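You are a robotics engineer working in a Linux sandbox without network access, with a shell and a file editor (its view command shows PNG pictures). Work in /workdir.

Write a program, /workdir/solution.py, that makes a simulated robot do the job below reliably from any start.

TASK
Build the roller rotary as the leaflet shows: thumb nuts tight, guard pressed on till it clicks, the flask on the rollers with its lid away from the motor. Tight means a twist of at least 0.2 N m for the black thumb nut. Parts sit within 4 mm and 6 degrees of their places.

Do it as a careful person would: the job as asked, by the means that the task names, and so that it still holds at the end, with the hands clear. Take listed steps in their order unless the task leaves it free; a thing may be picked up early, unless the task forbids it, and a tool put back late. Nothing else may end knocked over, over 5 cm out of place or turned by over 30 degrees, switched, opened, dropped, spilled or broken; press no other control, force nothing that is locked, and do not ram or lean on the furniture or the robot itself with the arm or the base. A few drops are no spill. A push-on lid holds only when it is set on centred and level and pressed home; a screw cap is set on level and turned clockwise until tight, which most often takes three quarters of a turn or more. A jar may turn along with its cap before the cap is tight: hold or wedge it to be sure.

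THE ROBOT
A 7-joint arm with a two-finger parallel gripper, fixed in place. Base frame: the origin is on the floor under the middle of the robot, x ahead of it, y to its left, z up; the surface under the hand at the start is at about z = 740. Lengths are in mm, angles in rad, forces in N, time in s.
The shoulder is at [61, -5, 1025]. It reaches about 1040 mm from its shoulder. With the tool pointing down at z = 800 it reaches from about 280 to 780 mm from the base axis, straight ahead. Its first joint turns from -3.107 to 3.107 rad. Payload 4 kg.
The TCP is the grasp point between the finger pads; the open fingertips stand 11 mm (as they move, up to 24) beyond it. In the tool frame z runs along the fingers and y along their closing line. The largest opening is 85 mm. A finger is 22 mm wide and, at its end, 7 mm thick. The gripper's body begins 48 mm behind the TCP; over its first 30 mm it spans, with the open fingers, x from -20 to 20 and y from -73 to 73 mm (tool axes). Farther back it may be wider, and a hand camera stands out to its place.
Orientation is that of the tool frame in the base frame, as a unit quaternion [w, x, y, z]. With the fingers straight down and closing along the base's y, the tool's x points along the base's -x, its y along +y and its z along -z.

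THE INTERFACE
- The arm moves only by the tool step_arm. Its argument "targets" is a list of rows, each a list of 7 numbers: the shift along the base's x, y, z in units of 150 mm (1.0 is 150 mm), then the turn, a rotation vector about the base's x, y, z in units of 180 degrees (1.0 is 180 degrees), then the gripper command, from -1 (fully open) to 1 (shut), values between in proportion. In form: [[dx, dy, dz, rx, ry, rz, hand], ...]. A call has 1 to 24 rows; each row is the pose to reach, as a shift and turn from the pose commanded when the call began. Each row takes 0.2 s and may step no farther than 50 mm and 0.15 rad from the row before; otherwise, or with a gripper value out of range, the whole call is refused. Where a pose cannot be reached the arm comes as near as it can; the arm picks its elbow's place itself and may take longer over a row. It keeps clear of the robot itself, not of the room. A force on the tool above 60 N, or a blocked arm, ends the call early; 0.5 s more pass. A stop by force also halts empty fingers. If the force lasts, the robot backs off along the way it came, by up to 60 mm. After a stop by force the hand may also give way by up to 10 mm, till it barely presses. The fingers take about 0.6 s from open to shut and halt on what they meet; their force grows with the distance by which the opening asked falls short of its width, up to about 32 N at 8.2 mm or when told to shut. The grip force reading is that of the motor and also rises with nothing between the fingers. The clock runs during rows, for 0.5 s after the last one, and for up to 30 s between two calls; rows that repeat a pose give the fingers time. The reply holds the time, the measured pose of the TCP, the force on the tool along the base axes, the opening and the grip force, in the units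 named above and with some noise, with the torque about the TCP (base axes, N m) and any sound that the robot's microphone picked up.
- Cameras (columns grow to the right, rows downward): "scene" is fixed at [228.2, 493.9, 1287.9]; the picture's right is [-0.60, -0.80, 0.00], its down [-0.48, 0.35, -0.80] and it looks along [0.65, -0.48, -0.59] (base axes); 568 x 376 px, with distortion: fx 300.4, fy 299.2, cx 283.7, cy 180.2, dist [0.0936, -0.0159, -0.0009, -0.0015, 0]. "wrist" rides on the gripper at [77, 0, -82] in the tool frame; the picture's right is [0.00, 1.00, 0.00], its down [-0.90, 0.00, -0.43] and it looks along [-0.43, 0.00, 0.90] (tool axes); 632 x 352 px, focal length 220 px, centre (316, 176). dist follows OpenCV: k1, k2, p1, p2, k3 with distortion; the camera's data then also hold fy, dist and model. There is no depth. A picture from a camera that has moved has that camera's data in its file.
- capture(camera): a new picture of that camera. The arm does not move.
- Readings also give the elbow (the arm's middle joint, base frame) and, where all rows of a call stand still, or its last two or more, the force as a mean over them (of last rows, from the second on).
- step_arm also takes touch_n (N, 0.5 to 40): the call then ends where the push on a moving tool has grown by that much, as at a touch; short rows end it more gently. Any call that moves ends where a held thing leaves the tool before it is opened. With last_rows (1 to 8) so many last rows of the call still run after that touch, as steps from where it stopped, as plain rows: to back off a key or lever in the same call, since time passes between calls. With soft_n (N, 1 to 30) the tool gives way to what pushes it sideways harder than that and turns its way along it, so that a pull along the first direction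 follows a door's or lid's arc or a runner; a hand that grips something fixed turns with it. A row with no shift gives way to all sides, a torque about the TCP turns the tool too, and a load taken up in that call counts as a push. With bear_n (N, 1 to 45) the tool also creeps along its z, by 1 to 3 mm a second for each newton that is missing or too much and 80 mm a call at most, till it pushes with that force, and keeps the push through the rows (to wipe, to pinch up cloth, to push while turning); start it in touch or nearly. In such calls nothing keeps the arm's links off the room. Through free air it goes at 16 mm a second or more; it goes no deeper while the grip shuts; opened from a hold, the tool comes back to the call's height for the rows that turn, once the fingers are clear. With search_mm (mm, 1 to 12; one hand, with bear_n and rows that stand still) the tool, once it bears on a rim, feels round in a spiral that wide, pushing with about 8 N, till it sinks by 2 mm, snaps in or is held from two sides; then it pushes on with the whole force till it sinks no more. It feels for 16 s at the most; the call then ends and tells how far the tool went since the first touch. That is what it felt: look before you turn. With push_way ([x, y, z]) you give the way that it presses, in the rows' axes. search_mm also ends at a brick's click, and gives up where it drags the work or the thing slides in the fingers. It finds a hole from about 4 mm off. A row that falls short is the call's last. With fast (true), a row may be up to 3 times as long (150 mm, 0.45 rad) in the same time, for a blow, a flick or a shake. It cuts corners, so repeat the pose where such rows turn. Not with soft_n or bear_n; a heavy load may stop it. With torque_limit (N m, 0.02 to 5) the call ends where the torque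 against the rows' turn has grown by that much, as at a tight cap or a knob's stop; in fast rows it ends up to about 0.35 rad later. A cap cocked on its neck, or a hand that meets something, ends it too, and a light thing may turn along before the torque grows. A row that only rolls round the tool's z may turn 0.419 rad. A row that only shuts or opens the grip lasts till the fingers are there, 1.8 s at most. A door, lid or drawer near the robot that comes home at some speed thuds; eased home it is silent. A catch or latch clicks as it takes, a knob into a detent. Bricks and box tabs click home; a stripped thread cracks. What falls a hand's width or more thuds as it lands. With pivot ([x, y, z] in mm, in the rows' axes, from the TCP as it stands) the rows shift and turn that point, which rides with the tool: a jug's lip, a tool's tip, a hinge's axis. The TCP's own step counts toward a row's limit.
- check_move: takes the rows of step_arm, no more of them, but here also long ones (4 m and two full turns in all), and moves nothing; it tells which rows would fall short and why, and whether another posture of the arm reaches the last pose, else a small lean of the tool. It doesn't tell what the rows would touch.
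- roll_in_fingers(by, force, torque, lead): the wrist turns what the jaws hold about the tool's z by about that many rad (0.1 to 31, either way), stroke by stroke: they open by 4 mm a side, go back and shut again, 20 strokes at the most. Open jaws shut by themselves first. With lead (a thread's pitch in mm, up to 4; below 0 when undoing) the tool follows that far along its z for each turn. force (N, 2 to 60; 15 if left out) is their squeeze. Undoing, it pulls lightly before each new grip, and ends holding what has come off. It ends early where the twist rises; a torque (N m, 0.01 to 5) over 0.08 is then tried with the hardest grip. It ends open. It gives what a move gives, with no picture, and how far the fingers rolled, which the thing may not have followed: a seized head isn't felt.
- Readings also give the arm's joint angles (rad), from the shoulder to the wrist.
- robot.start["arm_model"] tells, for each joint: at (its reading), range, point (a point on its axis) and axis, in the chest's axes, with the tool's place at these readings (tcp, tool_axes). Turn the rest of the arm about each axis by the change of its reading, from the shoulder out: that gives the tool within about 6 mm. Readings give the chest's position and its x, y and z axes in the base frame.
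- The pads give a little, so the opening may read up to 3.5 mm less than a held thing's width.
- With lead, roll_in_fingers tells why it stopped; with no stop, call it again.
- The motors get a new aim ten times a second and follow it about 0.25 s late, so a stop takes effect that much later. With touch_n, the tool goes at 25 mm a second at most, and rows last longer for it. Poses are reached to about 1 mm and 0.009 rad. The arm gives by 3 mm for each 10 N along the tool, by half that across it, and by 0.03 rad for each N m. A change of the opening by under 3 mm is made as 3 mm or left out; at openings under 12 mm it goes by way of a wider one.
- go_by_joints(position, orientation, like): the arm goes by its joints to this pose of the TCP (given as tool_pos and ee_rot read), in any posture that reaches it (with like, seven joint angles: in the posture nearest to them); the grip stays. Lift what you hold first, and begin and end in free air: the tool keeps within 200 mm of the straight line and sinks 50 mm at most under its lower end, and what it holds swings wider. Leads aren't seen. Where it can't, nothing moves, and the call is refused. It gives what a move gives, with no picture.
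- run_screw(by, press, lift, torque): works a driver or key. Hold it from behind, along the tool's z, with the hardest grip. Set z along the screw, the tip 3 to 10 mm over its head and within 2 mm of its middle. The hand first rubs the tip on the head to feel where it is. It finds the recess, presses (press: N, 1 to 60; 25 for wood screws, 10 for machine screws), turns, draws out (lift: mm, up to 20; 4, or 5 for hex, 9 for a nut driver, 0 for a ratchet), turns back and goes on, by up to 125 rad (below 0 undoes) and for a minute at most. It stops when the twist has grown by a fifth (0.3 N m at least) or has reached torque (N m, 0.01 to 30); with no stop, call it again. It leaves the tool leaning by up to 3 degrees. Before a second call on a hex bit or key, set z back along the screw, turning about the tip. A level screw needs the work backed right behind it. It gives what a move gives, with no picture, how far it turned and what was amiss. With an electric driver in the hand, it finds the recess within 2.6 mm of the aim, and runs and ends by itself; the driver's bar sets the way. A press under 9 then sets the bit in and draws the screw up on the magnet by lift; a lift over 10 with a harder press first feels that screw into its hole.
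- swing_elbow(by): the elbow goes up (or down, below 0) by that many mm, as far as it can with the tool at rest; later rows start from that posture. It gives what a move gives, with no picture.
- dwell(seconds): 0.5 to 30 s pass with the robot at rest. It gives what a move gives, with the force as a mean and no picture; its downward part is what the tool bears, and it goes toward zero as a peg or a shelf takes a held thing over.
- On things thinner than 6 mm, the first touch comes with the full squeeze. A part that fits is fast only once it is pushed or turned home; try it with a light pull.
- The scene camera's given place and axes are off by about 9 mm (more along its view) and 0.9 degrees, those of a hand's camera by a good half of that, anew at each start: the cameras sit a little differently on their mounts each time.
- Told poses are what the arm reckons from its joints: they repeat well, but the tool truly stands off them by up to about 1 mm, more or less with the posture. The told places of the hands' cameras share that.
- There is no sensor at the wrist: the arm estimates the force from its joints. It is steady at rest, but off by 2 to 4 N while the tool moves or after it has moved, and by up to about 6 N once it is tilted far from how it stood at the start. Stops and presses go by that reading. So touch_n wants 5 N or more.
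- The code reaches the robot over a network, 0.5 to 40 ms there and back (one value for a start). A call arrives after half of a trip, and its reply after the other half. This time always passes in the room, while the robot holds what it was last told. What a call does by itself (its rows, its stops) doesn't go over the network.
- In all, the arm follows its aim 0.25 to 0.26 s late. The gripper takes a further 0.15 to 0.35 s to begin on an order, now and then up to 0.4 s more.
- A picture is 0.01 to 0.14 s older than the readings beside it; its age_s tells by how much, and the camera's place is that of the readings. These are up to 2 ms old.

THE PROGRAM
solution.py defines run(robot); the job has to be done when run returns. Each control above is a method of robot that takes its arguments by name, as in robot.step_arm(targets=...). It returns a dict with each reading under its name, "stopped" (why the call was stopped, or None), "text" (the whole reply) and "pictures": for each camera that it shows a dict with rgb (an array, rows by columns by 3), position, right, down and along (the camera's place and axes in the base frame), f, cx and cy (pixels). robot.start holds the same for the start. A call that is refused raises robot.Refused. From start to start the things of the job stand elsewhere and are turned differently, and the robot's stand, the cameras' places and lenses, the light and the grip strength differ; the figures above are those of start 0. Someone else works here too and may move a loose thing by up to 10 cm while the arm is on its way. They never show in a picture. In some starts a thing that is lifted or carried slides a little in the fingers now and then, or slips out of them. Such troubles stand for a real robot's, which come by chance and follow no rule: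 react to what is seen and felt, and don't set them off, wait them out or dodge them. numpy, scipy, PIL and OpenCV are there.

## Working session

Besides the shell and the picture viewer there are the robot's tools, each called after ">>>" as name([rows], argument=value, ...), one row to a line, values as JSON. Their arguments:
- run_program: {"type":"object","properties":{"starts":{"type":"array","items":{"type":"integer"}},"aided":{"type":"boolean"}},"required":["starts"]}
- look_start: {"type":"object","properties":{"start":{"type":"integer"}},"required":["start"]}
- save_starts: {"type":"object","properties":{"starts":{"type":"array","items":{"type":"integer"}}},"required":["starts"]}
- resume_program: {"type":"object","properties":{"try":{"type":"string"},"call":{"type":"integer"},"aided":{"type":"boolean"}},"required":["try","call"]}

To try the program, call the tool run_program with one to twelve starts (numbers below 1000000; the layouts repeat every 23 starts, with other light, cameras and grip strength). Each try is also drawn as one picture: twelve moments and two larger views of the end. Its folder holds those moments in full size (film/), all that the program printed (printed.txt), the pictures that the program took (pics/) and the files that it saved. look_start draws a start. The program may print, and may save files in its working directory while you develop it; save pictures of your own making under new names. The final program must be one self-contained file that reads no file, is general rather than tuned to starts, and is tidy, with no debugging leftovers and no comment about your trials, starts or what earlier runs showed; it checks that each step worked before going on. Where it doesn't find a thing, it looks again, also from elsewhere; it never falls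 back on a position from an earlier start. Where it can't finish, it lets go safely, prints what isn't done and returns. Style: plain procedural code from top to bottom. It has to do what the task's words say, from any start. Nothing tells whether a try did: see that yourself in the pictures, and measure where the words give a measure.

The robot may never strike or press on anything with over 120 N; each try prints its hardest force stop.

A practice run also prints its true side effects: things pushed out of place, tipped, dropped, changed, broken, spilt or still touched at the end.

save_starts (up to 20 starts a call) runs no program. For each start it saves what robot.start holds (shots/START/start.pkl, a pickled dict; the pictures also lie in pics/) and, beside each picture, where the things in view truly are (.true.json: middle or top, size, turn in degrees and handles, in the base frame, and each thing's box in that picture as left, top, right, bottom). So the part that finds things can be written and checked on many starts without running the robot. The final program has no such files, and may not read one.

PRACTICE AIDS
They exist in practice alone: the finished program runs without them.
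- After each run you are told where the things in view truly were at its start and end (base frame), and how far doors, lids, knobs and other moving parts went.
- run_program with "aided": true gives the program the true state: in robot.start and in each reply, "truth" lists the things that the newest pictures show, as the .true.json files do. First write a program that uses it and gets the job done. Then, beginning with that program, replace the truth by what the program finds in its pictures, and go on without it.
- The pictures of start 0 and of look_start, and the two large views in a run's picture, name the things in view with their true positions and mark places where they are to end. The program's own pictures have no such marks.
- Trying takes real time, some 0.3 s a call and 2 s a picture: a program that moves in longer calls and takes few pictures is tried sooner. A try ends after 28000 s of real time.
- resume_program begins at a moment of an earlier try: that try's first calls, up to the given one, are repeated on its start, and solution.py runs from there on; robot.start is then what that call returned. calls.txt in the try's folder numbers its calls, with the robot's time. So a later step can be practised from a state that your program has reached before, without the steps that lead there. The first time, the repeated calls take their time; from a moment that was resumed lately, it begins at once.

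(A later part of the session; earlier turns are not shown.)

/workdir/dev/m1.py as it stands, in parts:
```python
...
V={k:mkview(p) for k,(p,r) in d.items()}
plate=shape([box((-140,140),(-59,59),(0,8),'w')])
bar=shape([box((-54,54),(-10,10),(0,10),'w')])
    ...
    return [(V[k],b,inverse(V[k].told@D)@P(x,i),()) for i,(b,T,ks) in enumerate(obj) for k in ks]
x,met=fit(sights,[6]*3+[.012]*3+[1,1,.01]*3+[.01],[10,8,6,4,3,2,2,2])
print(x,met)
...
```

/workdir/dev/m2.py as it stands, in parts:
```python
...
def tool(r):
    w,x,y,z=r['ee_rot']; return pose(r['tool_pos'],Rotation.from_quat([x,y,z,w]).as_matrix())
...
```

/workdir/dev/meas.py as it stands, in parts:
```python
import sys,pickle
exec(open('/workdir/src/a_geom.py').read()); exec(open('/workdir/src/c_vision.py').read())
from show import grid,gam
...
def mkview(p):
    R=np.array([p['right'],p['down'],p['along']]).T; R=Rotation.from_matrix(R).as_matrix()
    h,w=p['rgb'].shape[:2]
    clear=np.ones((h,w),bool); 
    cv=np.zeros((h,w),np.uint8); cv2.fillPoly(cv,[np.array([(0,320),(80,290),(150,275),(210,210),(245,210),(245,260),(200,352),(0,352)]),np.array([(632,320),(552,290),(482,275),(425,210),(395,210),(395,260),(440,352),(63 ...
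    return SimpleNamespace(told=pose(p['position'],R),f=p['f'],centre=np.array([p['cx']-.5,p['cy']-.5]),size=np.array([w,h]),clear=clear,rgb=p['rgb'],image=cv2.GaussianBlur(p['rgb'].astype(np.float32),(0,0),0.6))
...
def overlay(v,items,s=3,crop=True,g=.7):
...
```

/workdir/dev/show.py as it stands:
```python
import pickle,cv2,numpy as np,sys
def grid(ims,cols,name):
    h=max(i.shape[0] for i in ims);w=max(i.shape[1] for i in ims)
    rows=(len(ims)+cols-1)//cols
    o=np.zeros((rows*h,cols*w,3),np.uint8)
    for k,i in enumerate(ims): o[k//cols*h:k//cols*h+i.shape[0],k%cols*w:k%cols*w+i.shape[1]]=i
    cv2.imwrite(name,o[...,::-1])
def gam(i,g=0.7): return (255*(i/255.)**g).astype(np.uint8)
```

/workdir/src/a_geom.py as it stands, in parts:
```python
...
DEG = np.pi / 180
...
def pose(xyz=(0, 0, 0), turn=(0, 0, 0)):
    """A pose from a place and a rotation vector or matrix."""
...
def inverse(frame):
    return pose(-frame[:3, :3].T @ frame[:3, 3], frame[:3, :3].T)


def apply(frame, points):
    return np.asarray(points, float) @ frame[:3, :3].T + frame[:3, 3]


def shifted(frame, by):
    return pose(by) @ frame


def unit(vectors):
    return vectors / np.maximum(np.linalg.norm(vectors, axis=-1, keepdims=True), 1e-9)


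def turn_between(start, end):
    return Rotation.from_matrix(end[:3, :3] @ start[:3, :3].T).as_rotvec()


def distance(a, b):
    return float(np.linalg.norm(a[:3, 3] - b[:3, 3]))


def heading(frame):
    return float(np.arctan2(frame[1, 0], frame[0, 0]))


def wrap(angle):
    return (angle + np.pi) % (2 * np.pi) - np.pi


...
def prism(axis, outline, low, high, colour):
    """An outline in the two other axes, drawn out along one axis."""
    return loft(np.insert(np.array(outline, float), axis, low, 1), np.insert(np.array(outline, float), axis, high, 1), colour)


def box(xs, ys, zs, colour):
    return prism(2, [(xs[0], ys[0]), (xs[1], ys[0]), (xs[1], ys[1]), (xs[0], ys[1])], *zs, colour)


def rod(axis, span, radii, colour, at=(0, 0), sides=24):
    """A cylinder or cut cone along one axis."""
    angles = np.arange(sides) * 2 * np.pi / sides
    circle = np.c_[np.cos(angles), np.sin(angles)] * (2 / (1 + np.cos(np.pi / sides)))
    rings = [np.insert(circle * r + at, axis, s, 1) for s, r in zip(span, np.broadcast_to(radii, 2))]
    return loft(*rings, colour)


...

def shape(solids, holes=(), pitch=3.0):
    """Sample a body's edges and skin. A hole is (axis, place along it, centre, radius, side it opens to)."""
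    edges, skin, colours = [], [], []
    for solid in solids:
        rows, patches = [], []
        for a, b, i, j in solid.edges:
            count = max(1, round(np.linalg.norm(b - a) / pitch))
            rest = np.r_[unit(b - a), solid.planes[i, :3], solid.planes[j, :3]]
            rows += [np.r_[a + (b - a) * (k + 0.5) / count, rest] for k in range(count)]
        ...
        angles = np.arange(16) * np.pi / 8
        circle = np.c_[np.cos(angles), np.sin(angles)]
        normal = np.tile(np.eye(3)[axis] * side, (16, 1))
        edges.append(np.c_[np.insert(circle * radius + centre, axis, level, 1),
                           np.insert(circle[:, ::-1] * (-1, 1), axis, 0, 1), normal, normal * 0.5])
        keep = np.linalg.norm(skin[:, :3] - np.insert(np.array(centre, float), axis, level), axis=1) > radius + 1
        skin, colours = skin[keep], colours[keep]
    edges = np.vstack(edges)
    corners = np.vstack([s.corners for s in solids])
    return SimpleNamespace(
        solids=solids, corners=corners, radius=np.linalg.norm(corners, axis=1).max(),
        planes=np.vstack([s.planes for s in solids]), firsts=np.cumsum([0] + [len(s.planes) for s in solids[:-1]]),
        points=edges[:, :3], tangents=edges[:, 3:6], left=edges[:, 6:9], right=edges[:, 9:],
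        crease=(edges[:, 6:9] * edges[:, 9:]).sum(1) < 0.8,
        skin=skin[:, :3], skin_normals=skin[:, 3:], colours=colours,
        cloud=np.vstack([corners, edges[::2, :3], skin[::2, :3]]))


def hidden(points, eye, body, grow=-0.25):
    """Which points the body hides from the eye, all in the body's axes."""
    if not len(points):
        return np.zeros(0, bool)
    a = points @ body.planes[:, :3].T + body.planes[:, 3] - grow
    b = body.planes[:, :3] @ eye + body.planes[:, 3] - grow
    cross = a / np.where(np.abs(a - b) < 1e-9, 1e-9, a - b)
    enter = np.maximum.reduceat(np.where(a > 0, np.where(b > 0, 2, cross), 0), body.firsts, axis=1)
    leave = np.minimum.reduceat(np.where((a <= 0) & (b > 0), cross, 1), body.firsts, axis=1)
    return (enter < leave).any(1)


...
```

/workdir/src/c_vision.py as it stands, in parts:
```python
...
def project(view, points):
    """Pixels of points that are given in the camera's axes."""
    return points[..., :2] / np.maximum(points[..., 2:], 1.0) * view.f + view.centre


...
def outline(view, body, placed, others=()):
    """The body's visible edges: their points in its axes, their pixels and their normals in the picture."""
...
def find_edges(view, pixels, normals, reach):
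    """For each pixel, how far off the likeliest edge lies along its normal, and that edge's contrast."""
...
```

View /workdir/dev/a.png

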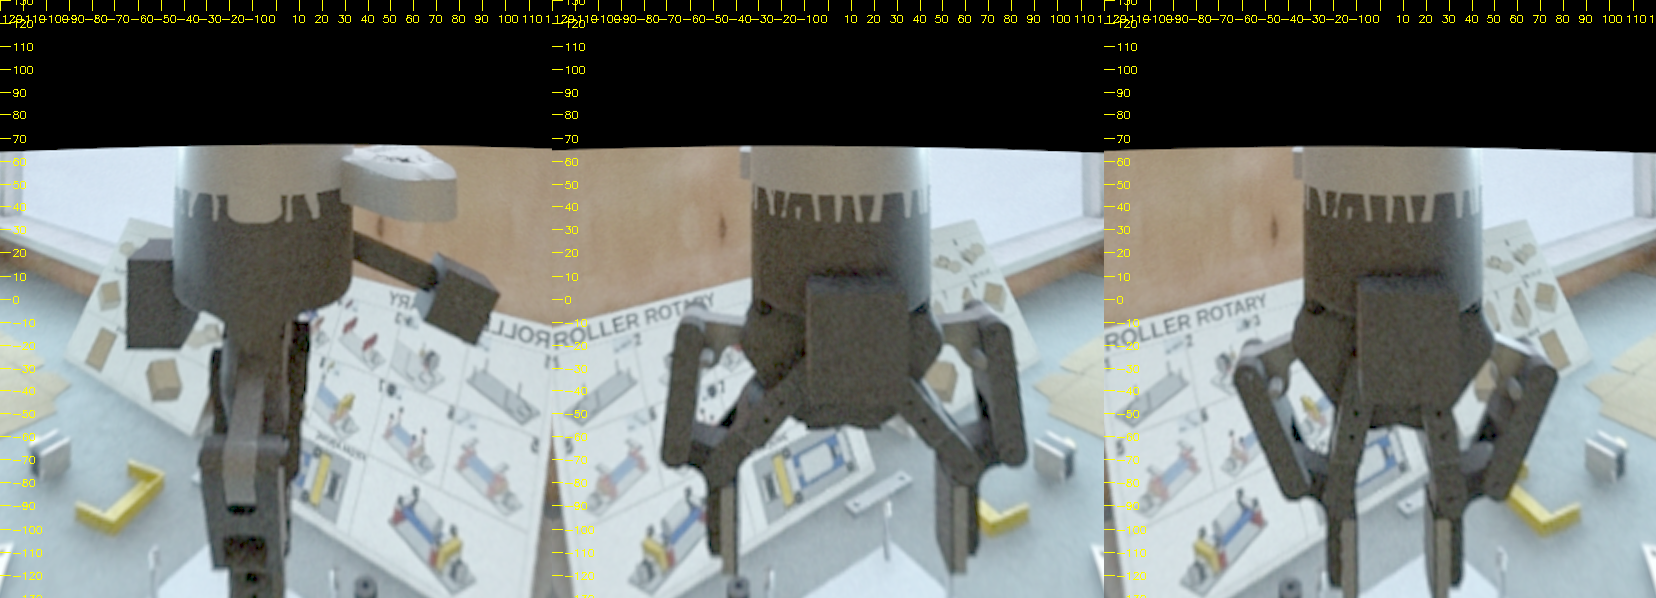

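View /workdir/dev/b.png

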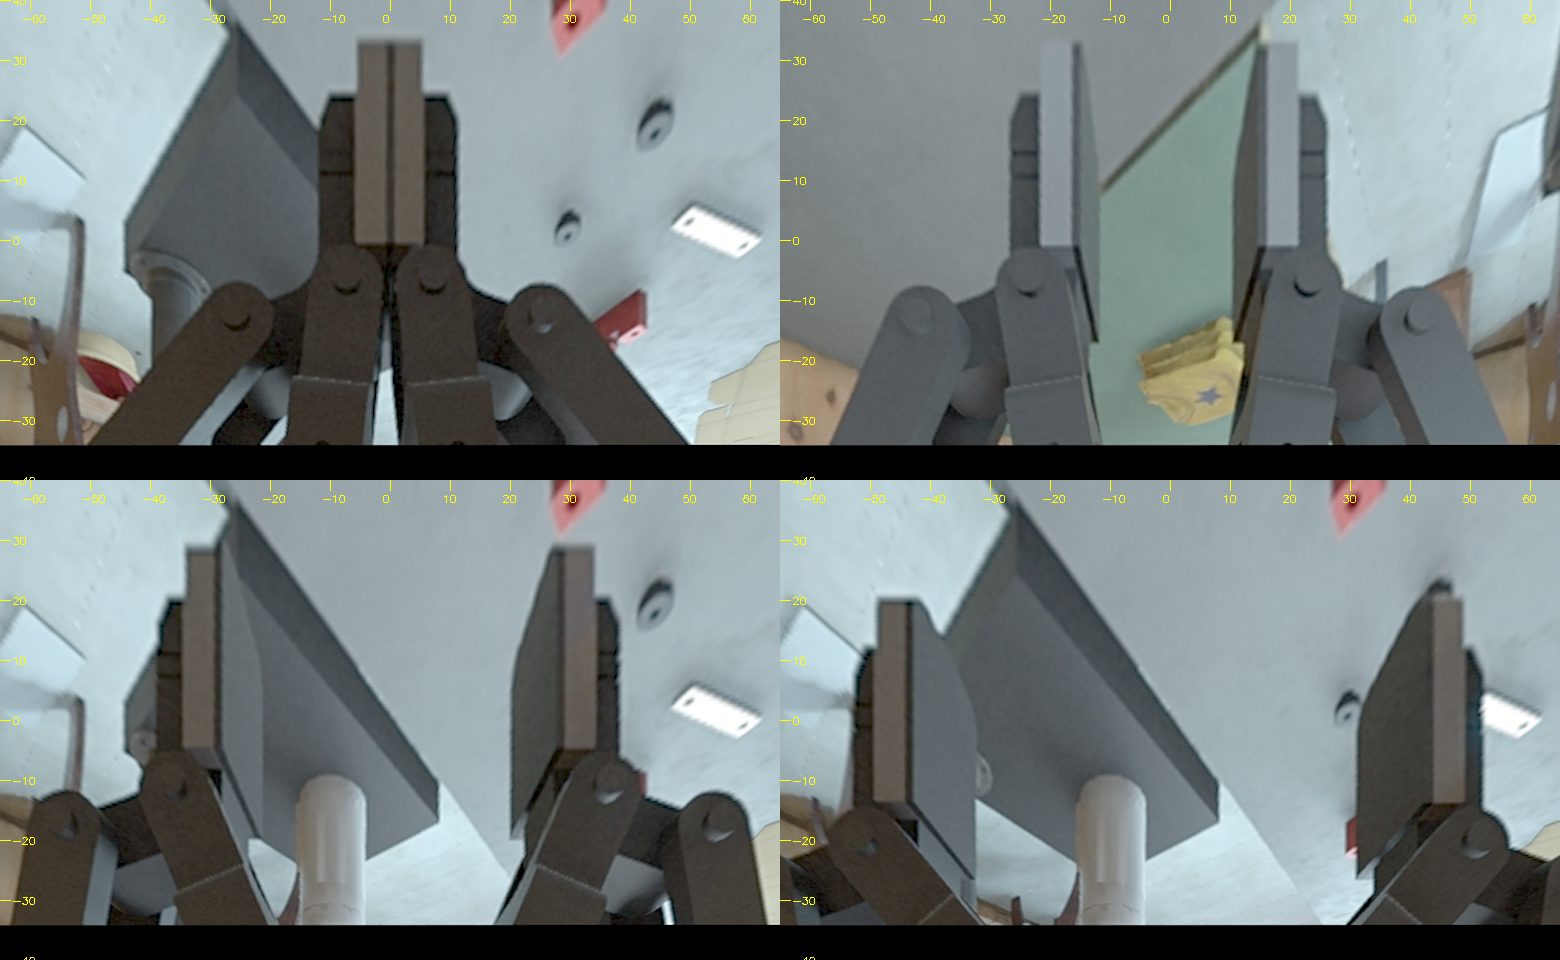

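```bash
cd /workdir/dev; cat > m3.py <<'E'
from meas import *
d=pickle.load(open('shots0.pkl','rb')); d.update(pickle.load(open('shots1.pkl','rb')))
V={k:mkview(p) for k,(p,r) in d.items() if k[0]!='s'}
x,Ps=pickle.load(open('cal0.pkl','rb')); D=pose(x[:3],x[3:6])
def dimfit(build,p0,T0,keys,sp=(1,1,.01,.001,.001,.02),reaches=(4,3,2,2,1.5,1.5),sd=1.):
    names=list(p0); p=np.array([p0[n] for n in names],float); p00=p.copy(); t=np.zeros(6); n=len(p)
    S=np.r_[np.full(n,sd),sp]
    def fr(t): return shifted(pose(T0[:3,3],pose(turn=t[3:])[:3,:3]@T0[:3,:3]),t[:3])
    for reach in reaches:
        b=build(SimpleNamespace(**dict(zip(names,p)))); marks=[]
        for k in keys:
            pl=inverse(V[k].told@D)@fr(t); pts,px,nn=outline(V[k],b,pl)
            idx=np.array([np.argmin(((b.points-q)**2).sum(1)) for q in pts],int)
            off,c=find_edges(V[k],px,nn,reach); marks.append((k,idx,nn,(px*nn).sum(1)+off,np.clip((c-.03)/.12,0,1)))
        def res(P,t): return np.concatenate([(project(V[k],apply(inverse(V[k].told@D)@fr(t),P[idx]))*nn).sum(1)-g for k,idx,nn,g,_ in marks])
        r=res(b.points,t); J=[]
        for i in range(n):
            q=p.copy(); q[i]+=1e-4; b2=build(SimpleNamespace(**dict(zip(names,q))))
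            J.append((res(b2.points,t)-r)/1e-4 if len(b2.points)==len(b.points) else 0*r)
        for i in range(6): J.append((res(b.points,t+np.eye(6)[i]*1e-5)-r)/1e-5)
        J=np.array(J).T*S; tr=np.concatenate([m[4] for m in marks]); cur=np.r_[p-p00,t]/S; st=np.zeros(n+6)
        for sc in (.6,.3,.2,.2):
            w=tr/(1+((r+J@st)/(sc*reach))**2); st=-np.linalg.solve(J.T*w@J+np.eye(n+6),J.T*w@r+cur)
        p+=(st*S)[:n]; t+=(st*S)[n:]
    print(build.__name__,{k:round(float(v),2) for k,v in zip(names,p)},fr(t)[:3,3],t[3:],'med',np.median(abs(r[tr>.5])).round(2))
    b=build(SimpleNamespace(**dict(zip(names,p))))
    return [overlay(V[k],[(b,inverse(V[k].told@D)@fr(t),())],s=3) for k in keys]
PI=2.013
def base(p):
    s=[box((-140,140),(-59,59),(0,8),'w')]
    for k in (-1,1):
        s+=[box((p.mx-p.sl,p.mx+p.sl),(k*p.si,k*p.so),(8,p.h),'k'),box((p.mx+k*p.ei,p.mx+k*p.eo),(-p.el,p.el),(8,p.h),'k'),
            box((p.gx-p.cl,p.gx+p.cl),(k*p.ci,k*p.co),(8,p.ch),'k')]
        s+=[box((p.gx+j*p.ti,p.gx+j*p.to),(k*p.ta,k*p.tb),(8,p.th),'k') for j in (-1,1)]
        for xx in (p.x1,p.x2): s+=[rod(2,(8,p.z1),p.r,'s',(xx,k*p.sy),12),rod(2,(p.z1,80),(p.r,p.r2),'s',(xx,k*p.sy),12)]
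    return shape(s,pitch=PI)
def block(p):
    a,b=p.nx-p.nw,p.nx+p.nw; lo=p.nz; c=p.c
    s=[box((-54,54),(-10,10),(0,lo),'r'),prism(1,[(-a,lo),(a,lo),(a,50-p.cz),(a-c,50),(c-a,50),(-a,50-p.cz)],-10,10,'r')]
    s+=[prism(1,[(k*b,lo),(k*54,lo),(k*54,50),(k*(b+c),50),(k*b,50-p.cz)],-10,10,'r') for k in (-1,1)]
    return shape(s,[(2,50,(k*p.hx,0),p.hr,1) for k in (-1,1)],pitch=PI)
def bar(p): return shape([box((-p.l,p.l),(-p.w,p.w),(0,10),'w')],[(2,10,(k*p.hx,0),p.hr,1) for k in (-1,1)],pitch=PI)
def nut(p): return shape([rod(2,(0,p.z),p.rb,'k'),rod(2,(p.z,p.h),p.r,'k')],[(2,p.h,(0,0),p.hr,1)],pitch=PI)
def roller(p): return shape([rod(0,(p.w1,103.5),p.rs,'s',sides=12),rod(0,(p.w0,p.w1),p.rw,'o'),rod(0,(p.b0,p.b1),p.rb,'b')],pitch=PI)
def motor(p):
    c=p.c;h=p.h
    return shape([box((-20,p.a),(-p.w,p.w),(-21,21),'s'),box((p.b,p.e),(-p.w,p.w),(-21,21),'s'),prism(0,[(-h,c-h),(c-h,-h),(h-c,-h),(h,c-h),(h,h-c),(h-c,h),(c-h,h),(-h,h-c)],p.a,p.b,'k'),rod(0,(p.e,p.p0),p.rs,'s',sides=8),rod(0,(p.p0,p.p1),p.rp,'y')],pitch=PI)
def guard(p): return shape([box((-11,11),(-p.w,p.w),(p.t,66),'y'),box((-11,p.wt),(-p.li,p.li),(p.wz,p.t),'y')]+[box((-11,11),(k*p.li,k*p.w),(p.z0,p.t),'y') for k in (-1,1)],pitch=PI)
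if __name__=='__main__':
    o=dimfit(base,dict(mx=-110,sl=16,si=22,so=24.5,h=16,ei=20.5,eo=23,el=13.5,gx=-74,cl=11,ci=47,co=50,ch=16,ti=12,to=14.5,ta=42,tb=50,th=16,x1=-48,x2=114,sy=44,r=4,r2=3,z1=77),Ps[0],['base0','base1','base2','base3','base4','blk0'])
    ims=[o[3][-500:],o[1][:,-500:]]
    ims+=dimfit(block,dict(nx=21,nw=4.5,nz=41,c=2.5,cz=3,hx=44,hr=4.6),Ps[2],['blk0','blk1','blk2','base4'])[1:3]
    ims+=dimfit(bar,dict(l=54,w=10,hx=44,hr=4.6),Ps[1],['bar0','grd0'])[:1]
    ims+=dimfit(nut,dict(z=8,rb=7.5,h=21,r=13,hr=4),pose((356,-55,740)),['nut1','nut0','blk0'])[:1]
    ims+=dimfit(roller,dict(w0=-102,w1=-92,rw=18,rs=4,b0=-62,b1=78,rb=12),pose((629,408,765),Z*-90*DEG),['rol0','rest0','rest1','base1'],sp=(1,2,2,.001,.03,.02),reaches=(8,6,4,3,2,2),sd=3)[:1]
    ims+=dimfit(motor,dict(a=-13,b=13,e=20,w=21,h=20.5,c=4,p0=32,p1=44,rp=10,rs=2.5),pose((613+.8,-324+12,761),Z*-94*DEG),['mot0','mot1','mot2','grd0','grd1'],reaches=(6,4,3,2,2,2))[:2]
    ims+=dimfit(guard,dict(w=46,t=63,wt=-9,li=42,wz=29,z0=0),pose((642,-171,751),Z*76*DEG)@pose(turn=-Y*np.pi/2)@pose((0,0,-33)) ,['grd0','grd1','grd2','bar0','mot1'],reaches=(6,4,3,2,2,2),sd=2)[:2]
    grid([i[:480,:520] for i in ims],4,'a.png')
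E
python3 m3.py
```

```text
base {'mx': -109.52, 'sl': 15.81, 'si': 21.9, 'so': 25.36, 'h': 16.64, 'ei': 22.38, 'eo': 22.54, 'el': 13.95, 'gx': -74.38, 'cl': 10.79, 'ci': 47.15, 'co': 50.42, 'ch': 15.6, 'ti': 12.14, 'to': 14.17, 'ta': 41.6, 'tb': 50.4, 'th': 16.34, 'x1': -47.38, 'x2': 116.84, 'sy': 43.01, 'r': 3.71, 'r2': 2.26, 'z1': 75.95} [619.224 122.57  740.002] [ 0.001  0.    -0.   ] med 0.24
block {'nx': 20.99, 'nw': 5.01, 'nz': 41.43, 'c': 1.57, 'cz': 3.78, 'hx': 43.2, 'hr': 4.43} [436.678 123.491 739.998] [-0.    -0.    -0.001] med 0.54
bar {'l': 52.58, 'w': 9.64, 'hx': 41.98, 'hr': 4.31} [ 481.796 -165.832  740.   ] [-0.     0.     0.003] med 0.18
nut {'z': 6.85, 'rb': 7.57, 'h': 18.76, 'r': 12.78, 'hr': 4.13} [355.944 -55.093 740.   ] [0.    0.    0.002] med 0.39
roller {'w0': -100.89, 'w1': -90.91, 'rw': 17.99, 'rs': 1.05, 'b0': -59.62, 'b1': 79.19, 'rb': 11.75} [629.27  407.769 762.622] [-0.     0.016 -0.005] med 0.26
motor {'a': -13.35, 'b': 11.0, 'e': 16.27, 'w': 20.74, 'h': 20.64, 'c': 3.96, 'p0': 29.5, 'p1': 41.47, 'rp': 9.96, 'rs': 1.64} [ 613.148 -313.993  761.   ] [ 0.    -0.     0.003] med 0.52
guard {'w': 44.98, 't': 63.89, 'wt': -10.92, 'li': 41.24, 'wz': 29.1, 'z0': 3.45} [ 649.489 -136.052  750.998] [0.001 0.    0.006] med 0.46
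```

View /workdir/dev/a.png

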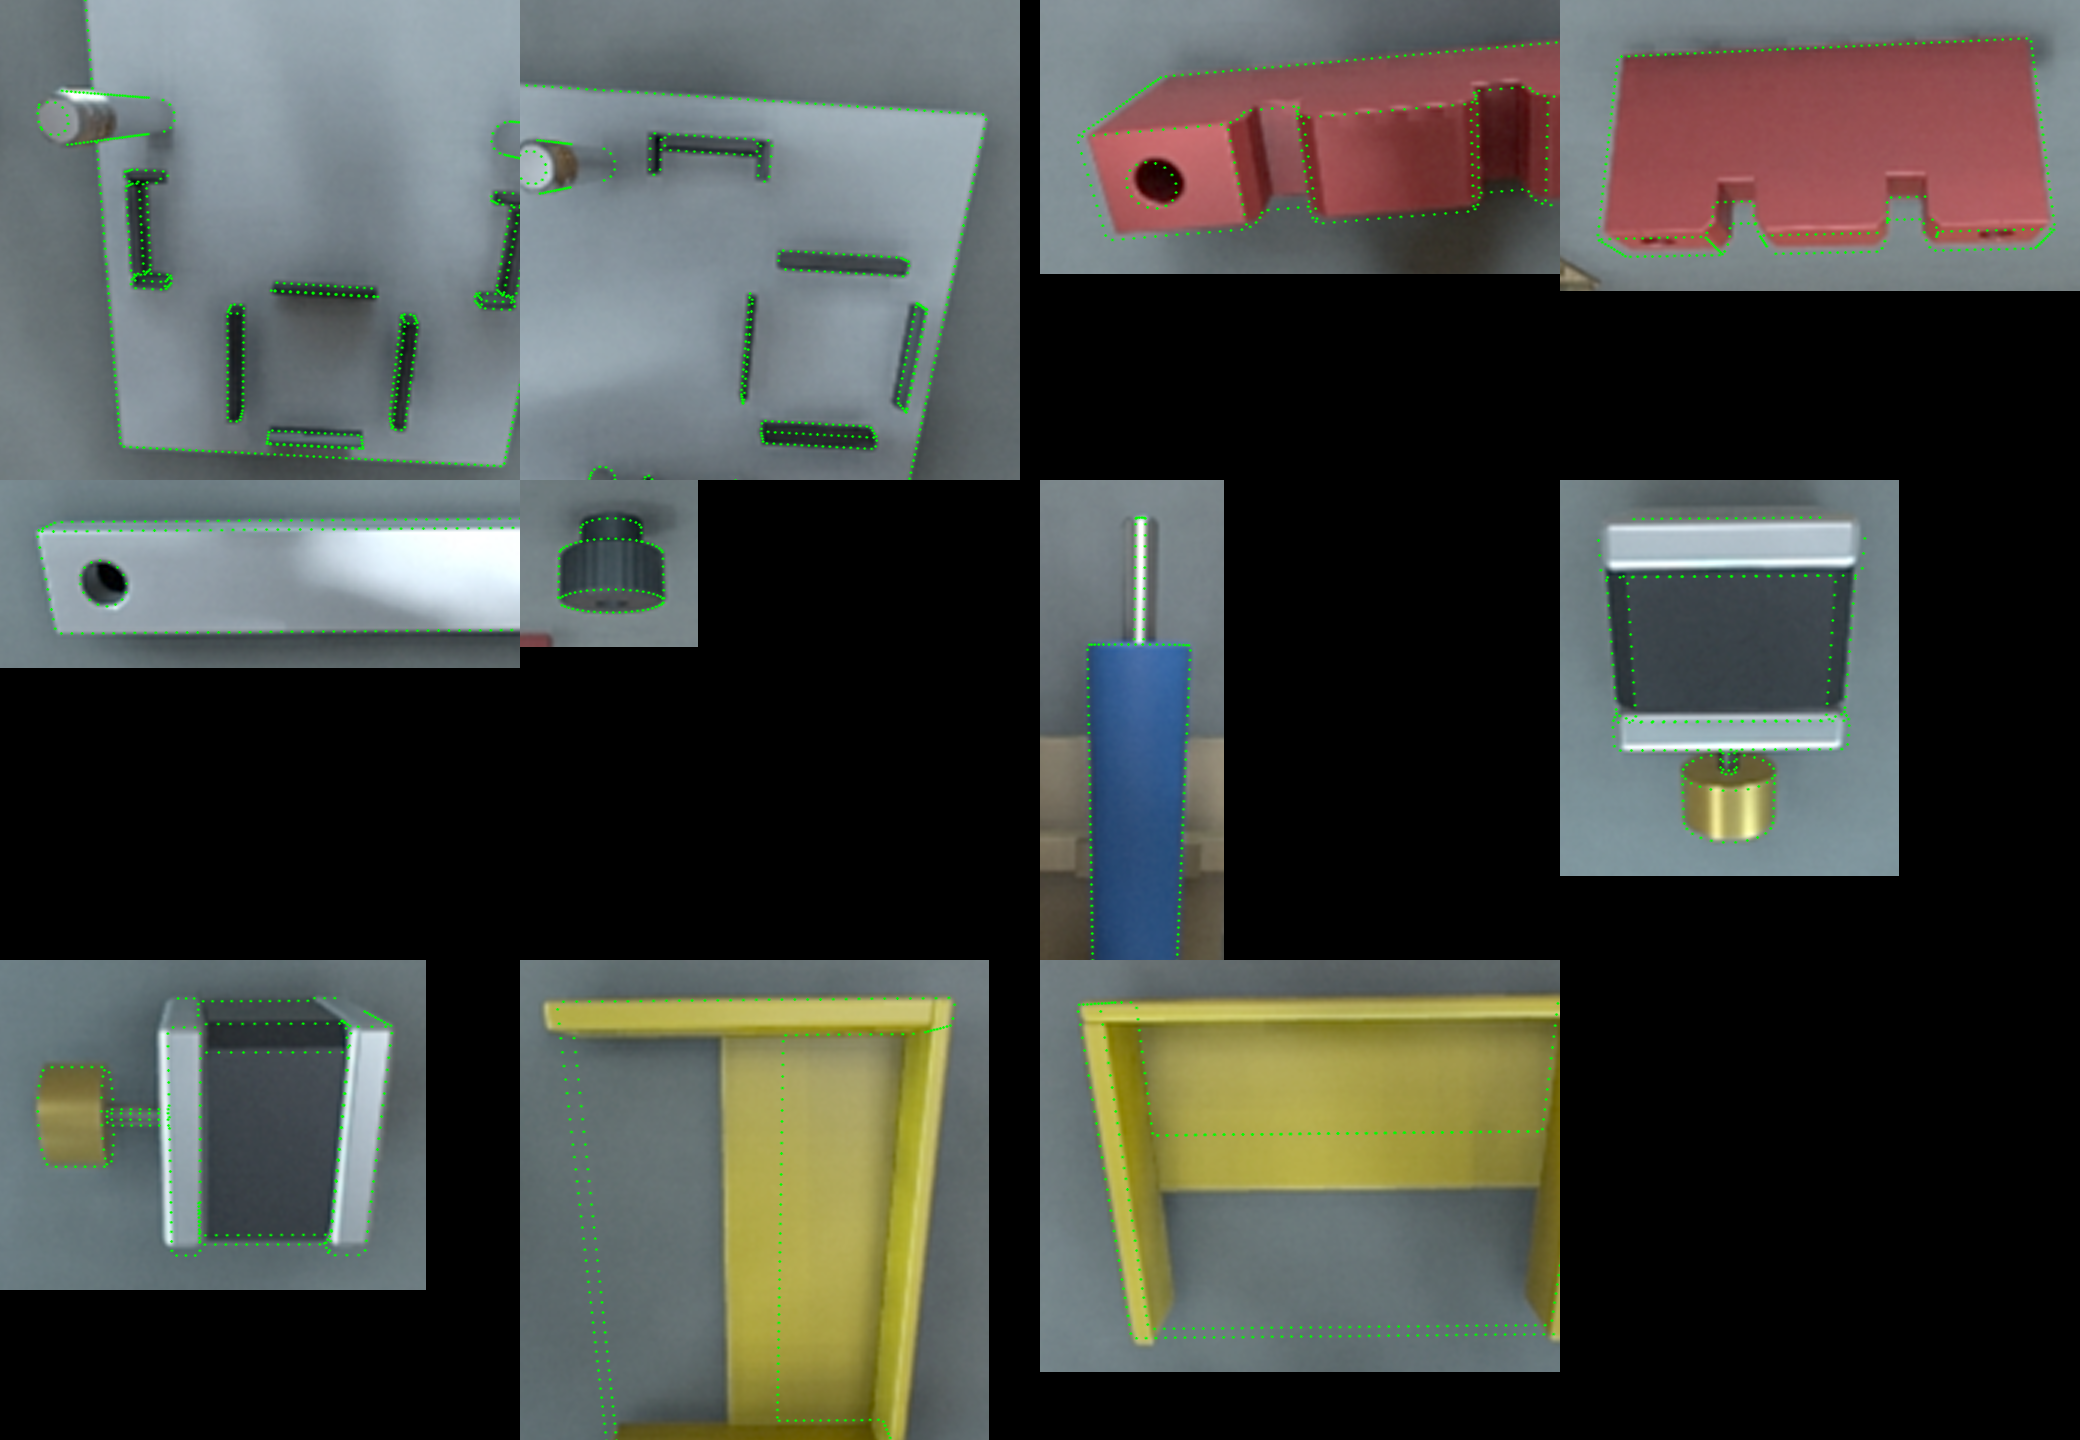

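```bash
cd /workdir/dev; sed -i 's/plate=shape(\[box((-140,140),(-59,59),(0,8)/plate=shape([box((-140,140),(-59,59),(0,10)/; s/\[.01\],\[10/[2],[10/' m1.py; python3 m1.py | head -14 | tr '\n' ';'; echo
sed -i 's/(0,8),.w./(0,10),"w"/; s/(8,p\./(10,p./g; s/h=16/h=18/g; s/x1=-48,x2=114,sy=44/x1=-48,x2=116,sy=43/; s/Z\*76\*DEG)@pose(turn=-Y/Z*(76+180)*DEG)@pose(turn=-Y/; s/ei=20.5,eo=23/ei=20,eo=23.5/; s/a=-13,b=13,e=20/a=-13,b=12,e=18/' m3.py; sed -i 's/grid(\[i\[:480,:520\] for i in ims\],4/grid([i[:330,:400] for i in ims],4/' m3.py; python3 m3.py
```

```text
[-3.19   1.575  5.251  0.001 -0.    -0.     0.24  -0.281 -0.005  0.42  -0.076  0.006  0.629 -0.227 -0.001 -0.081] 0.7964390910702975;264 259 0.13946489989757538;264 256 0.12896791100502014;257 248 0.12724771350622177;130 124 0.2500484809279442;199 192 0.09312136843800545;201 197 0.23994676768779755;182 168 0.7061356827616692;114 113 1.271248772740364;128 124 0.34744003415107727;120 86 0.4611513689160347;86 85 0.4704974479973316;156 149 0.4385750740766525;180 161 0.3813357949256897;
base {'mx': -109.52, 'sl': 15.8, 'si': 21.93, 'so': 25.33, 'h': 19.0, 'ei': 21.88, 'eo': 22.57, 'el': 13.92, 'gx': -74.4, 'cl': 10.81, 'ci': 47.28, 'co': 50.45, 'ch': 17.88, 'ti': 12.18, 'to': 14.22, 'ta': 41.61, 'tb': 50.41, 'th': 18.41, 'x1': -47.38, 'x2': 116.77, 'sy': 42.98, 'r': 3.71, 'r2': 2.98, 'z1': 77.07} [619.235 122.621 739.923] [ 0.001  0.    -0.   ] med 0.25
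block {'nx': 20.94, 'nw': 4.64, 'nz': 40.36, 'c': 2.9, 'cz': 3.12, 'hx': 42.78, 'hr': 4.36} [436.384 123.805 739.918] [0. 0. 0.] med 0.42
bar {'l': 53.61, 'w': 9.84, 'hx': 42.78, 'hr': 4.38} [ 482.387 -165.406  739.919] [-0.     0.     0.002] med 0.17
nut {'z': 8.69, 'rb': 7.98, 'h': 19.89, 'r': 13.01, 'hr': 3.84} [355.674 -55.177 740.   ] [0. 0. 0.] med 0.31
roller {'w0': -100.55, 'w1': -90.66, 'rw': 17.99, 'rs': 1.06, 'b0': -59.47, 'b1': 79.22, 'rb': 11.74} [629.244 407.791 764.947] [-0.     0.015 -0.005] med 0.25
motor {'a': -12.66, 'b': 12.23, 'e': 19.17, 'w': 20.5, 'h': 20.78, 'c': 3.79, 'p0': 31.43, 'p1': 43.47, 'rp': 10.29, 'rs': 2.08} [ 613.413 -312.402  760.996] [0.    0.    0.006] med 0.37
guard {'w': 45.69, 't': 65.95, 'wt': -8.29, 'li': 41.99, 'wz': 28.26, 'z0': 1.0} [ 633.635 -203.596  750.998] [-0.001  0.001  0.008] med 0.3
```

View /workdir/dev/a.png

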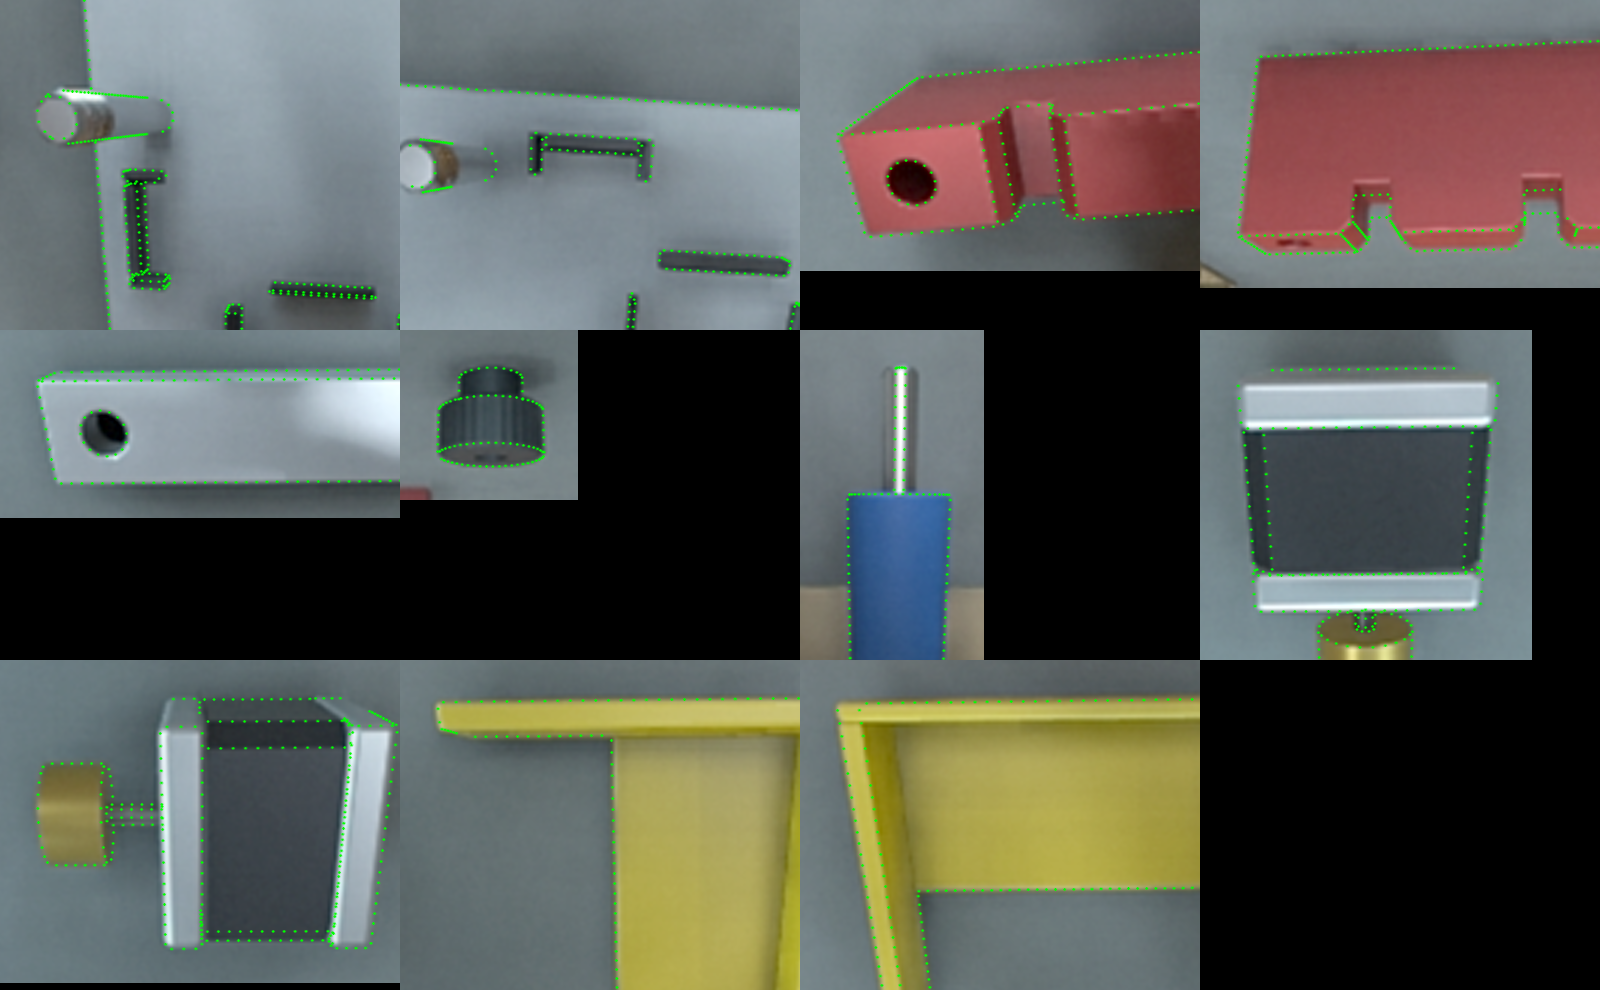

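```bash
cd /workdir/src; cat > b_parts.py <<'E'
# ---------------------------------------------------------------- the parts

PLATE_TOP, STUD_TOP, STUD_XS, STUD_Y = 10.0, 80.0, (-47.4, 116.7), 43.0
POCKET_X, CLIP_X, ROLLER_Y, ROLLER_Z = -109.5, -74.4, 21.0, 50.6
BOTH = (-1, 1)


def base_shape():
    solids = [box((-140, 140), (-59, 59), (0, PLATE_TOP), "grey")]
    for s in BOTH:
        solids += [box((POCKET_X - 16, POCKET_X + 16), (s * 22, s * 25.3), (10, 19), "dark"),
                   box((POCKET_X + s * 20.7, POCKET_X + s * 23.7), (-14, 14), (10, 19), "dark"),
                   box((CLIP_X - 11, CLIP_X + 11), (s * 47.2, s * 50.4), (10, 18), "dark")]
        solids += [box((CLIP_X + t * 12.1, CLIP_X + t * 14.3), (s * 41.6, s * 50.4), (10, 18.4), "dark") for t in BOTH]
        for x in STUD_XS:
            solids += [rod(2, (10, 77), 3.8, "steel", (x, s * STUD_Y), 12),
                       rod(2, (77, STUD_TOP), (3.8, 3), "steel", (x, s * STUD_Y), 12)]
    return shape(solids, pitch=4.0)


def block_shape():
    solids = [box((-54, 54), (-10, 10), (0, 36.6), "red"),
              prism(1, [(-16.4, 36.6), (16.4, 36.6), (16.4, 47), (13.5, 50), (-13.5, 50), (-16.4, 47)], -10, 10, "red")]
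    solids += [prism(1, [(s * 25.6, 36.6), (s * 54, 36.6), (s * 54, 50), (s * 28.5, 50), (s * 25.6, 47)], -10, 10, "red")
               for s in BOTH]
    return shape(solids, [(2, z, (s * STUD_Y, 0), 4.4, side) for s in BOTH for z, side in ((0, -1), (50, 1))])


def motor_shape():
    core = [(-20.8, -17), (-17, -20.8), (17, -20.8), (20.8, -17), (20.8, 17), (17, 20.8), (-17, 20.8), (-20.8, 17)]
    return shape([box((s * 12.5, s * 19.5), (-20.7, 20.7), (-20.7, 20.7), "grey") for s in BOTH] +
                 [prism(0, core, -12.5, 12.5, "dark"), rod(0, (19.5, 31.6), 2.3, "steel", sides=8),
                  rod(0, (31.6, 43.7), 10.2, "brass")])


def hand_shape(opening):
    """The gripper, its camera and the wrist, in the tool's axes."""
    half, tip = opening / 2, fingertip(opening)
    solids = []
    for s in BOTH:
        links = [(half - 1, tip - 37), (half + 32, tip - 37), (76, -65), (76, -95), (5, -95), (min(half - 2, 12), -55)]
        solids += [box((-11, 11), (s * half, s * (half + 7.5)), (tip - 38, tip), "dark"),
                   box((-11, 11), (s * (half + 7.5), s * (half + 12)), (tip - 38, tip - 9), "dark"),
                   prism(0, [(s * y, z) for y, z in links], -20, 20, "dark")]
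    solids += [box((-20, 20), (-40, 40), (-90, -48), "dark"), rod(2, (-360, -86), 45, "dark", sides=8),
               box((35, 103), (-15, 15), (-120, -73), "dark"), box((-63, -30), (-19, 19), (-118, -68), "dark"),
               box((30, 88), (-46, 46), (-170, -132), "dark")]
    return hull(solids)


def fingertip(opening):
    """How far the fingertips stand beyond the TCP."""
    return float(np.sqrt(57.15 ** 2 - (opening / 2 - 5.4) ** 2) - 32.7)


SHAPES = {
    "base": base_shape(),
    "motor": motor_shape(),
    "block": block_shape(),
    "roller": shape([rod(0, (-100.6, -90.6), 18, "orange"), rod(0, (-90.6, 103.5), 4, "steel", sides=12),
                     rod(0, (-59.6, 79.4), 11.8, "blue")]),
    "bar": shape([box((-53.8, 53.8), (-9.9, 9.9), (-5, 5), "grey")],
                 [(2, 5 * side, (s * STUD_Y, 0), 4.4, side) for s in BOTH for side in BOTH]),
    "nut": shape([rod(2, (0, 8.8), 8, "dark"), rod(2, (8.8, 20.3), 13, "dark")], [(2, 20.5, (0, 0), 3.9, 1), (2, 0, (0, 0), 3.9, -1)]),
    "guard": shape([box((-11, 11), (-45.8, 45.8), (63, 66), "yellow"), box((-11, -8.3), (-42, 42), (28, 63), "yellow")] +
                   [box((-11, 11), (s * 42, s * 45.8), (0.5, 63), "yellow") for s in BOTH]),
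    "flask": shape([rod(0, (-54, -51), (24, 27), "steel"), rod(0, (-51, 27), 27, "steel"), rod(0, (27, 35), (27, 22), "steel"),
                    rod(0, (35, 39), (22, 14), "steel"), rod(0, (39, 54), 14, "dark")]),
}
E
python3 - <<'E'
import re
s=open('/workdir/src/a_geom.py').read()
s=s.replace('''def shape(solids, holes=(), pitch=3.0):''','''def hull(solids):
    """A body that is good for telling what it hides or touches."""
    corners = np.vstack([s.corners for s in solids])
    return SimpleNamespace(solids=solids, corners=corners, radius=np.linalg.norm(corners, axis=1).max(),
                           planes=np.vstack([s.planes for s in solids]),
                           firsts=np.cumsum([0] + [len(s.planes) for s in solids[:-1]]))


def shape(solids, holes=(), pitch=3.0):''')
a=s.index('    corners = np.vstack([s.corners for s in solids])\n    return SimpleNamespace(\n'); b=s.index('def hidden')
s=s[:a]+'''    body = hull(solids)
    body.points, body.tangents, body.left, body.right = np.split(edges, 4, axis=1)
    body.crease = (body.left * body.right).sum(1) < 0.8
    body.skin, body.skin_normals, body.colours = skin[:, :3], skin[:, 3:], colours
    body.cloud = np.vstack([body.corners, body.points[::2], body.skin[::2]])
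    return body


'''+s[b:]
open('/workdir/src/a_geom.py','w').write(s)
E
cat > d_arm.py <<'E'
# ---------------------------------------------------------------- the arm

SHOULDER, UPPER_ARM, FOREARM, HAND_LENGTH = np.array([60.0, 0.0, 1024.8]), 420.8, 314.3, 309.5
DOWN = pose(turn=Y * np.pi)
MOUNT = pose((77, 0.7, -81), Rotation.from_matrix([[0, -0.9027, -0.4302], [1, 0, 0], [0, -0.4302, 0.9027]]).as_matrix())

now = SimpleNamespace()


def wrist_of(tool):
    return tool[:3, 3] - HAND_LENGTH * tool[:3, 2] - SHOULDER


def posture(tool, slack=3.0):
    """The joint angles with the elbow up for a pose of the tool, or None where it is out of reach."""
    wrist = wrist_of(tool)
    span = np.linalg.norm(wrist)
    if not 265 < span < UPPER_ARM + FOREARM - slack or wrist[0] < 120:
        return None
    first = np.arctan2(wrist[1], wrist[0])
    elbow = np.arccos(min(1.0, (span ** 2 - UPPER_ARM ** 2 - FOREARM ** 2) / (2 * UPPER_ARM * FOREARM)))
    second = np.arccos(wrist[2] / span) - np.arctan2(FOREARM * np.sin(elbow), UPPER_ARM + FOREARM * np.cos(elbow))
    rest = (pose(turn=Z * first) @ pose(turn=Y * (second + elbow)))[:3, :3].T @ tool[:3, :3]
    angles = np.array([first, second, 0, elbow, -np.arctan2(rest[1, 2], rest[0, 2]),
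                       np.arccos(np.clip(rest[2, 2], -1, 1)), -np.arctan2(-rest[2, 1], rest[2, 0])])
    return angles if abs(angles[4]) < 1.4 and 0.15 < angles[5] < 1.98 and abs(angles[6]) < 2.9 else None


def drawn_in(tool, slack=3.5):
    """The pose, moved level toward the robot as far as it takes to reach it."""
    wrist = wrist_of(tool)
    excess = np.hypot(*wrist[:2]) - np.sqrt((UPPER_ARM + FOREARM - slack) ** 2 - wrist[2] ** 2)
    return shifted(tool, -unit(wrist * (1, 1, 0)) * max(excess, 0))


def upright(xyz, spin, lean=(0, 0, 0)):
    """A pose with the fingers down, spun about the vertical and then leaned by a rotation vector."""
    return pose(xyz, lean) @ pose(turn=Z * spin) @ DOWN


def spin_and_lean(tool):
    axis = np.cross(-Z, tool[:3, 2])
    lean = unit(axis) * np.arctan2(np.linalg.norm(axis), -tool[2, 2])
    return heading(pose(turn=-lean) @ tool @ DOWN), lean


def note(reply):
    """Keep the newest readings."""
    w, x, y, z = reply["ee_rot"]
    now.reply, now.tool = reply, pose(reply["tool_pos"], Rotation.from_quat([x, y, z, w]).as_matrix())
    return reply


def send(poses, **options):
    """Run the tool through poses. Tells whether it got to the end unstopped."""
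    while poses:
        batch, poses = poses[:21], poses[21:]
        rows = [[*map(float, (p[:3, 3] - now.tool[:3, 3]) / 150), *map(float, turn_between(now.tool, p) / np.pi), now.grip]
                for p in batch]
        if note(now.robot.step_arm(targets=rows, **options))["stopped"] or distance(now.tool, batch[-1]) > 15:
            return False
    return True


def line(start, end, stride):
    turn = turn_between(start, end)
    count = int(max(distance(start, end) / stride, np.linalg.norm(turn) / 0.1)) + 1
    return [pose(start[:3, 3] + (end - start)[:3, 3] * k, pose(turn=turn * k)[:3, :3] @ start[:3, :3])
            for k in np.arange(1, count + 1) / count]


def swing(start, end, stride):
    """Poses from start to end that spin the hand the way round that its last joint allows."""
    (spin_a, lean_a), (spin_b, lean_b) = spin_and_lean(start), spin_and_lean(end)
    a, b = np.array(now.reply["joint angles"]), posture(end, 0)
    expected = b[0] + b[4] + b[6] - (a[0] + a[4] + a[6] - a[2] * np.cos(a[1]))
    spin = expected + wrap(spin_b - spin_a - expected)
    count = int(max(distance(start, end) / stride, (abs(spin) + np.linalg.norm(lean_b - lean_a)) / 0.13)) + 1
    return [drawn_in(upright(start[:3, 3] + (end - start)[:3, 3] * k, spin_a + spin * k, lean_a + (lean_b - lean_a) * k), 1)
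            for k in np.arange(1, count + 1) / count]


def by_joints(tool):
    x, y, z, w = Rotation.from_matrix(tool[:3, :3]).as_quat().tolist()
    note(now.robot.go_by_joints(position=tool[:3, 3].tolist(), orientation=[w, x, y, z], like=posture(tool, 0).tolist()))


def set_opening(width):
    now.grip = float(np.clip(1 - width / 42.5, -1, 1))
    send([now.tool] * 2)
E
cd ..; cat > solution.py <<'E'
for f in ('a_geom','b_parts','c_vision','d_arm'): exec(open(f'/workdir/src/{f}.py').read())
import pickle,time
np.set_printoptions(suppress=True,precision=3,linewidth=160)
def run(robot):
    now.robot=robot; now.grip=-1.; note(robot.start); out=[]; truth={}; log=open('log.txt','w')
    def tr(r):
        t=r.get('truth',[]); t=t['things'] if isinstance(t,dict) else t
        for x in t: truth[(x['name'],tuple(x['centre']))]=x
    tr(robot.start)
    def pr(tag,T):
        r=now.reply
        print(tag,r['t'],r['tool_pos'],np.round(r['joint angles'],2).tolist(),r['stopped'] or '',(now.tool-T)[:3,3].round(1).tolist(),turn_between(T,now.tool).round(3).tolist(),file=log)
    def shot(T):
        send(swing(now.tool,T,45)+[T]); pr('mv',T)
        if abs(now.reply['joint angles'][2])>.4: note(robot.swing_elbow(by=200)); pr('sw',T)
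        c=robot.capture(camera='wrist'); tr(c); out.append((c['pictures']['wrist'],{k:v for k,v in now.reply.items() if k not in('pictures','truth')}))
    by_joints(upright((480,-150,1030),90*DEG))
    for x,y in [(500,-480),(570,-260),(590,-40),(590,180),(550,400)]: shot(drawn_in(upright((x,y,1000),90*DEG)))
    for x,y in [(470,530),(520,320),(500,100),(500,-120),(500,-340)]: shot(drawn_in(upright((x,y,1000),270*DEG)))
    b=[t for t in truth.values() if t['name']=='rotary base'][0]['centre']
    for spin,lean in [(270,0),(180,0),(90,0),(40,15)]:
        T=upright((b[0],b[1],910),spin*DEG,-Y*lean*DEG); T=drawn_in(T@pose((-25,0,0)))
        if posture(T) is None: print('skip',spin); continue
        shot(T)
    for k in range(3): send([T]); pr('fix',T)
    pickle.dump((out,list(truth.values())),open('shots.pkl','wb'))
E
```

```text
(no output)
```

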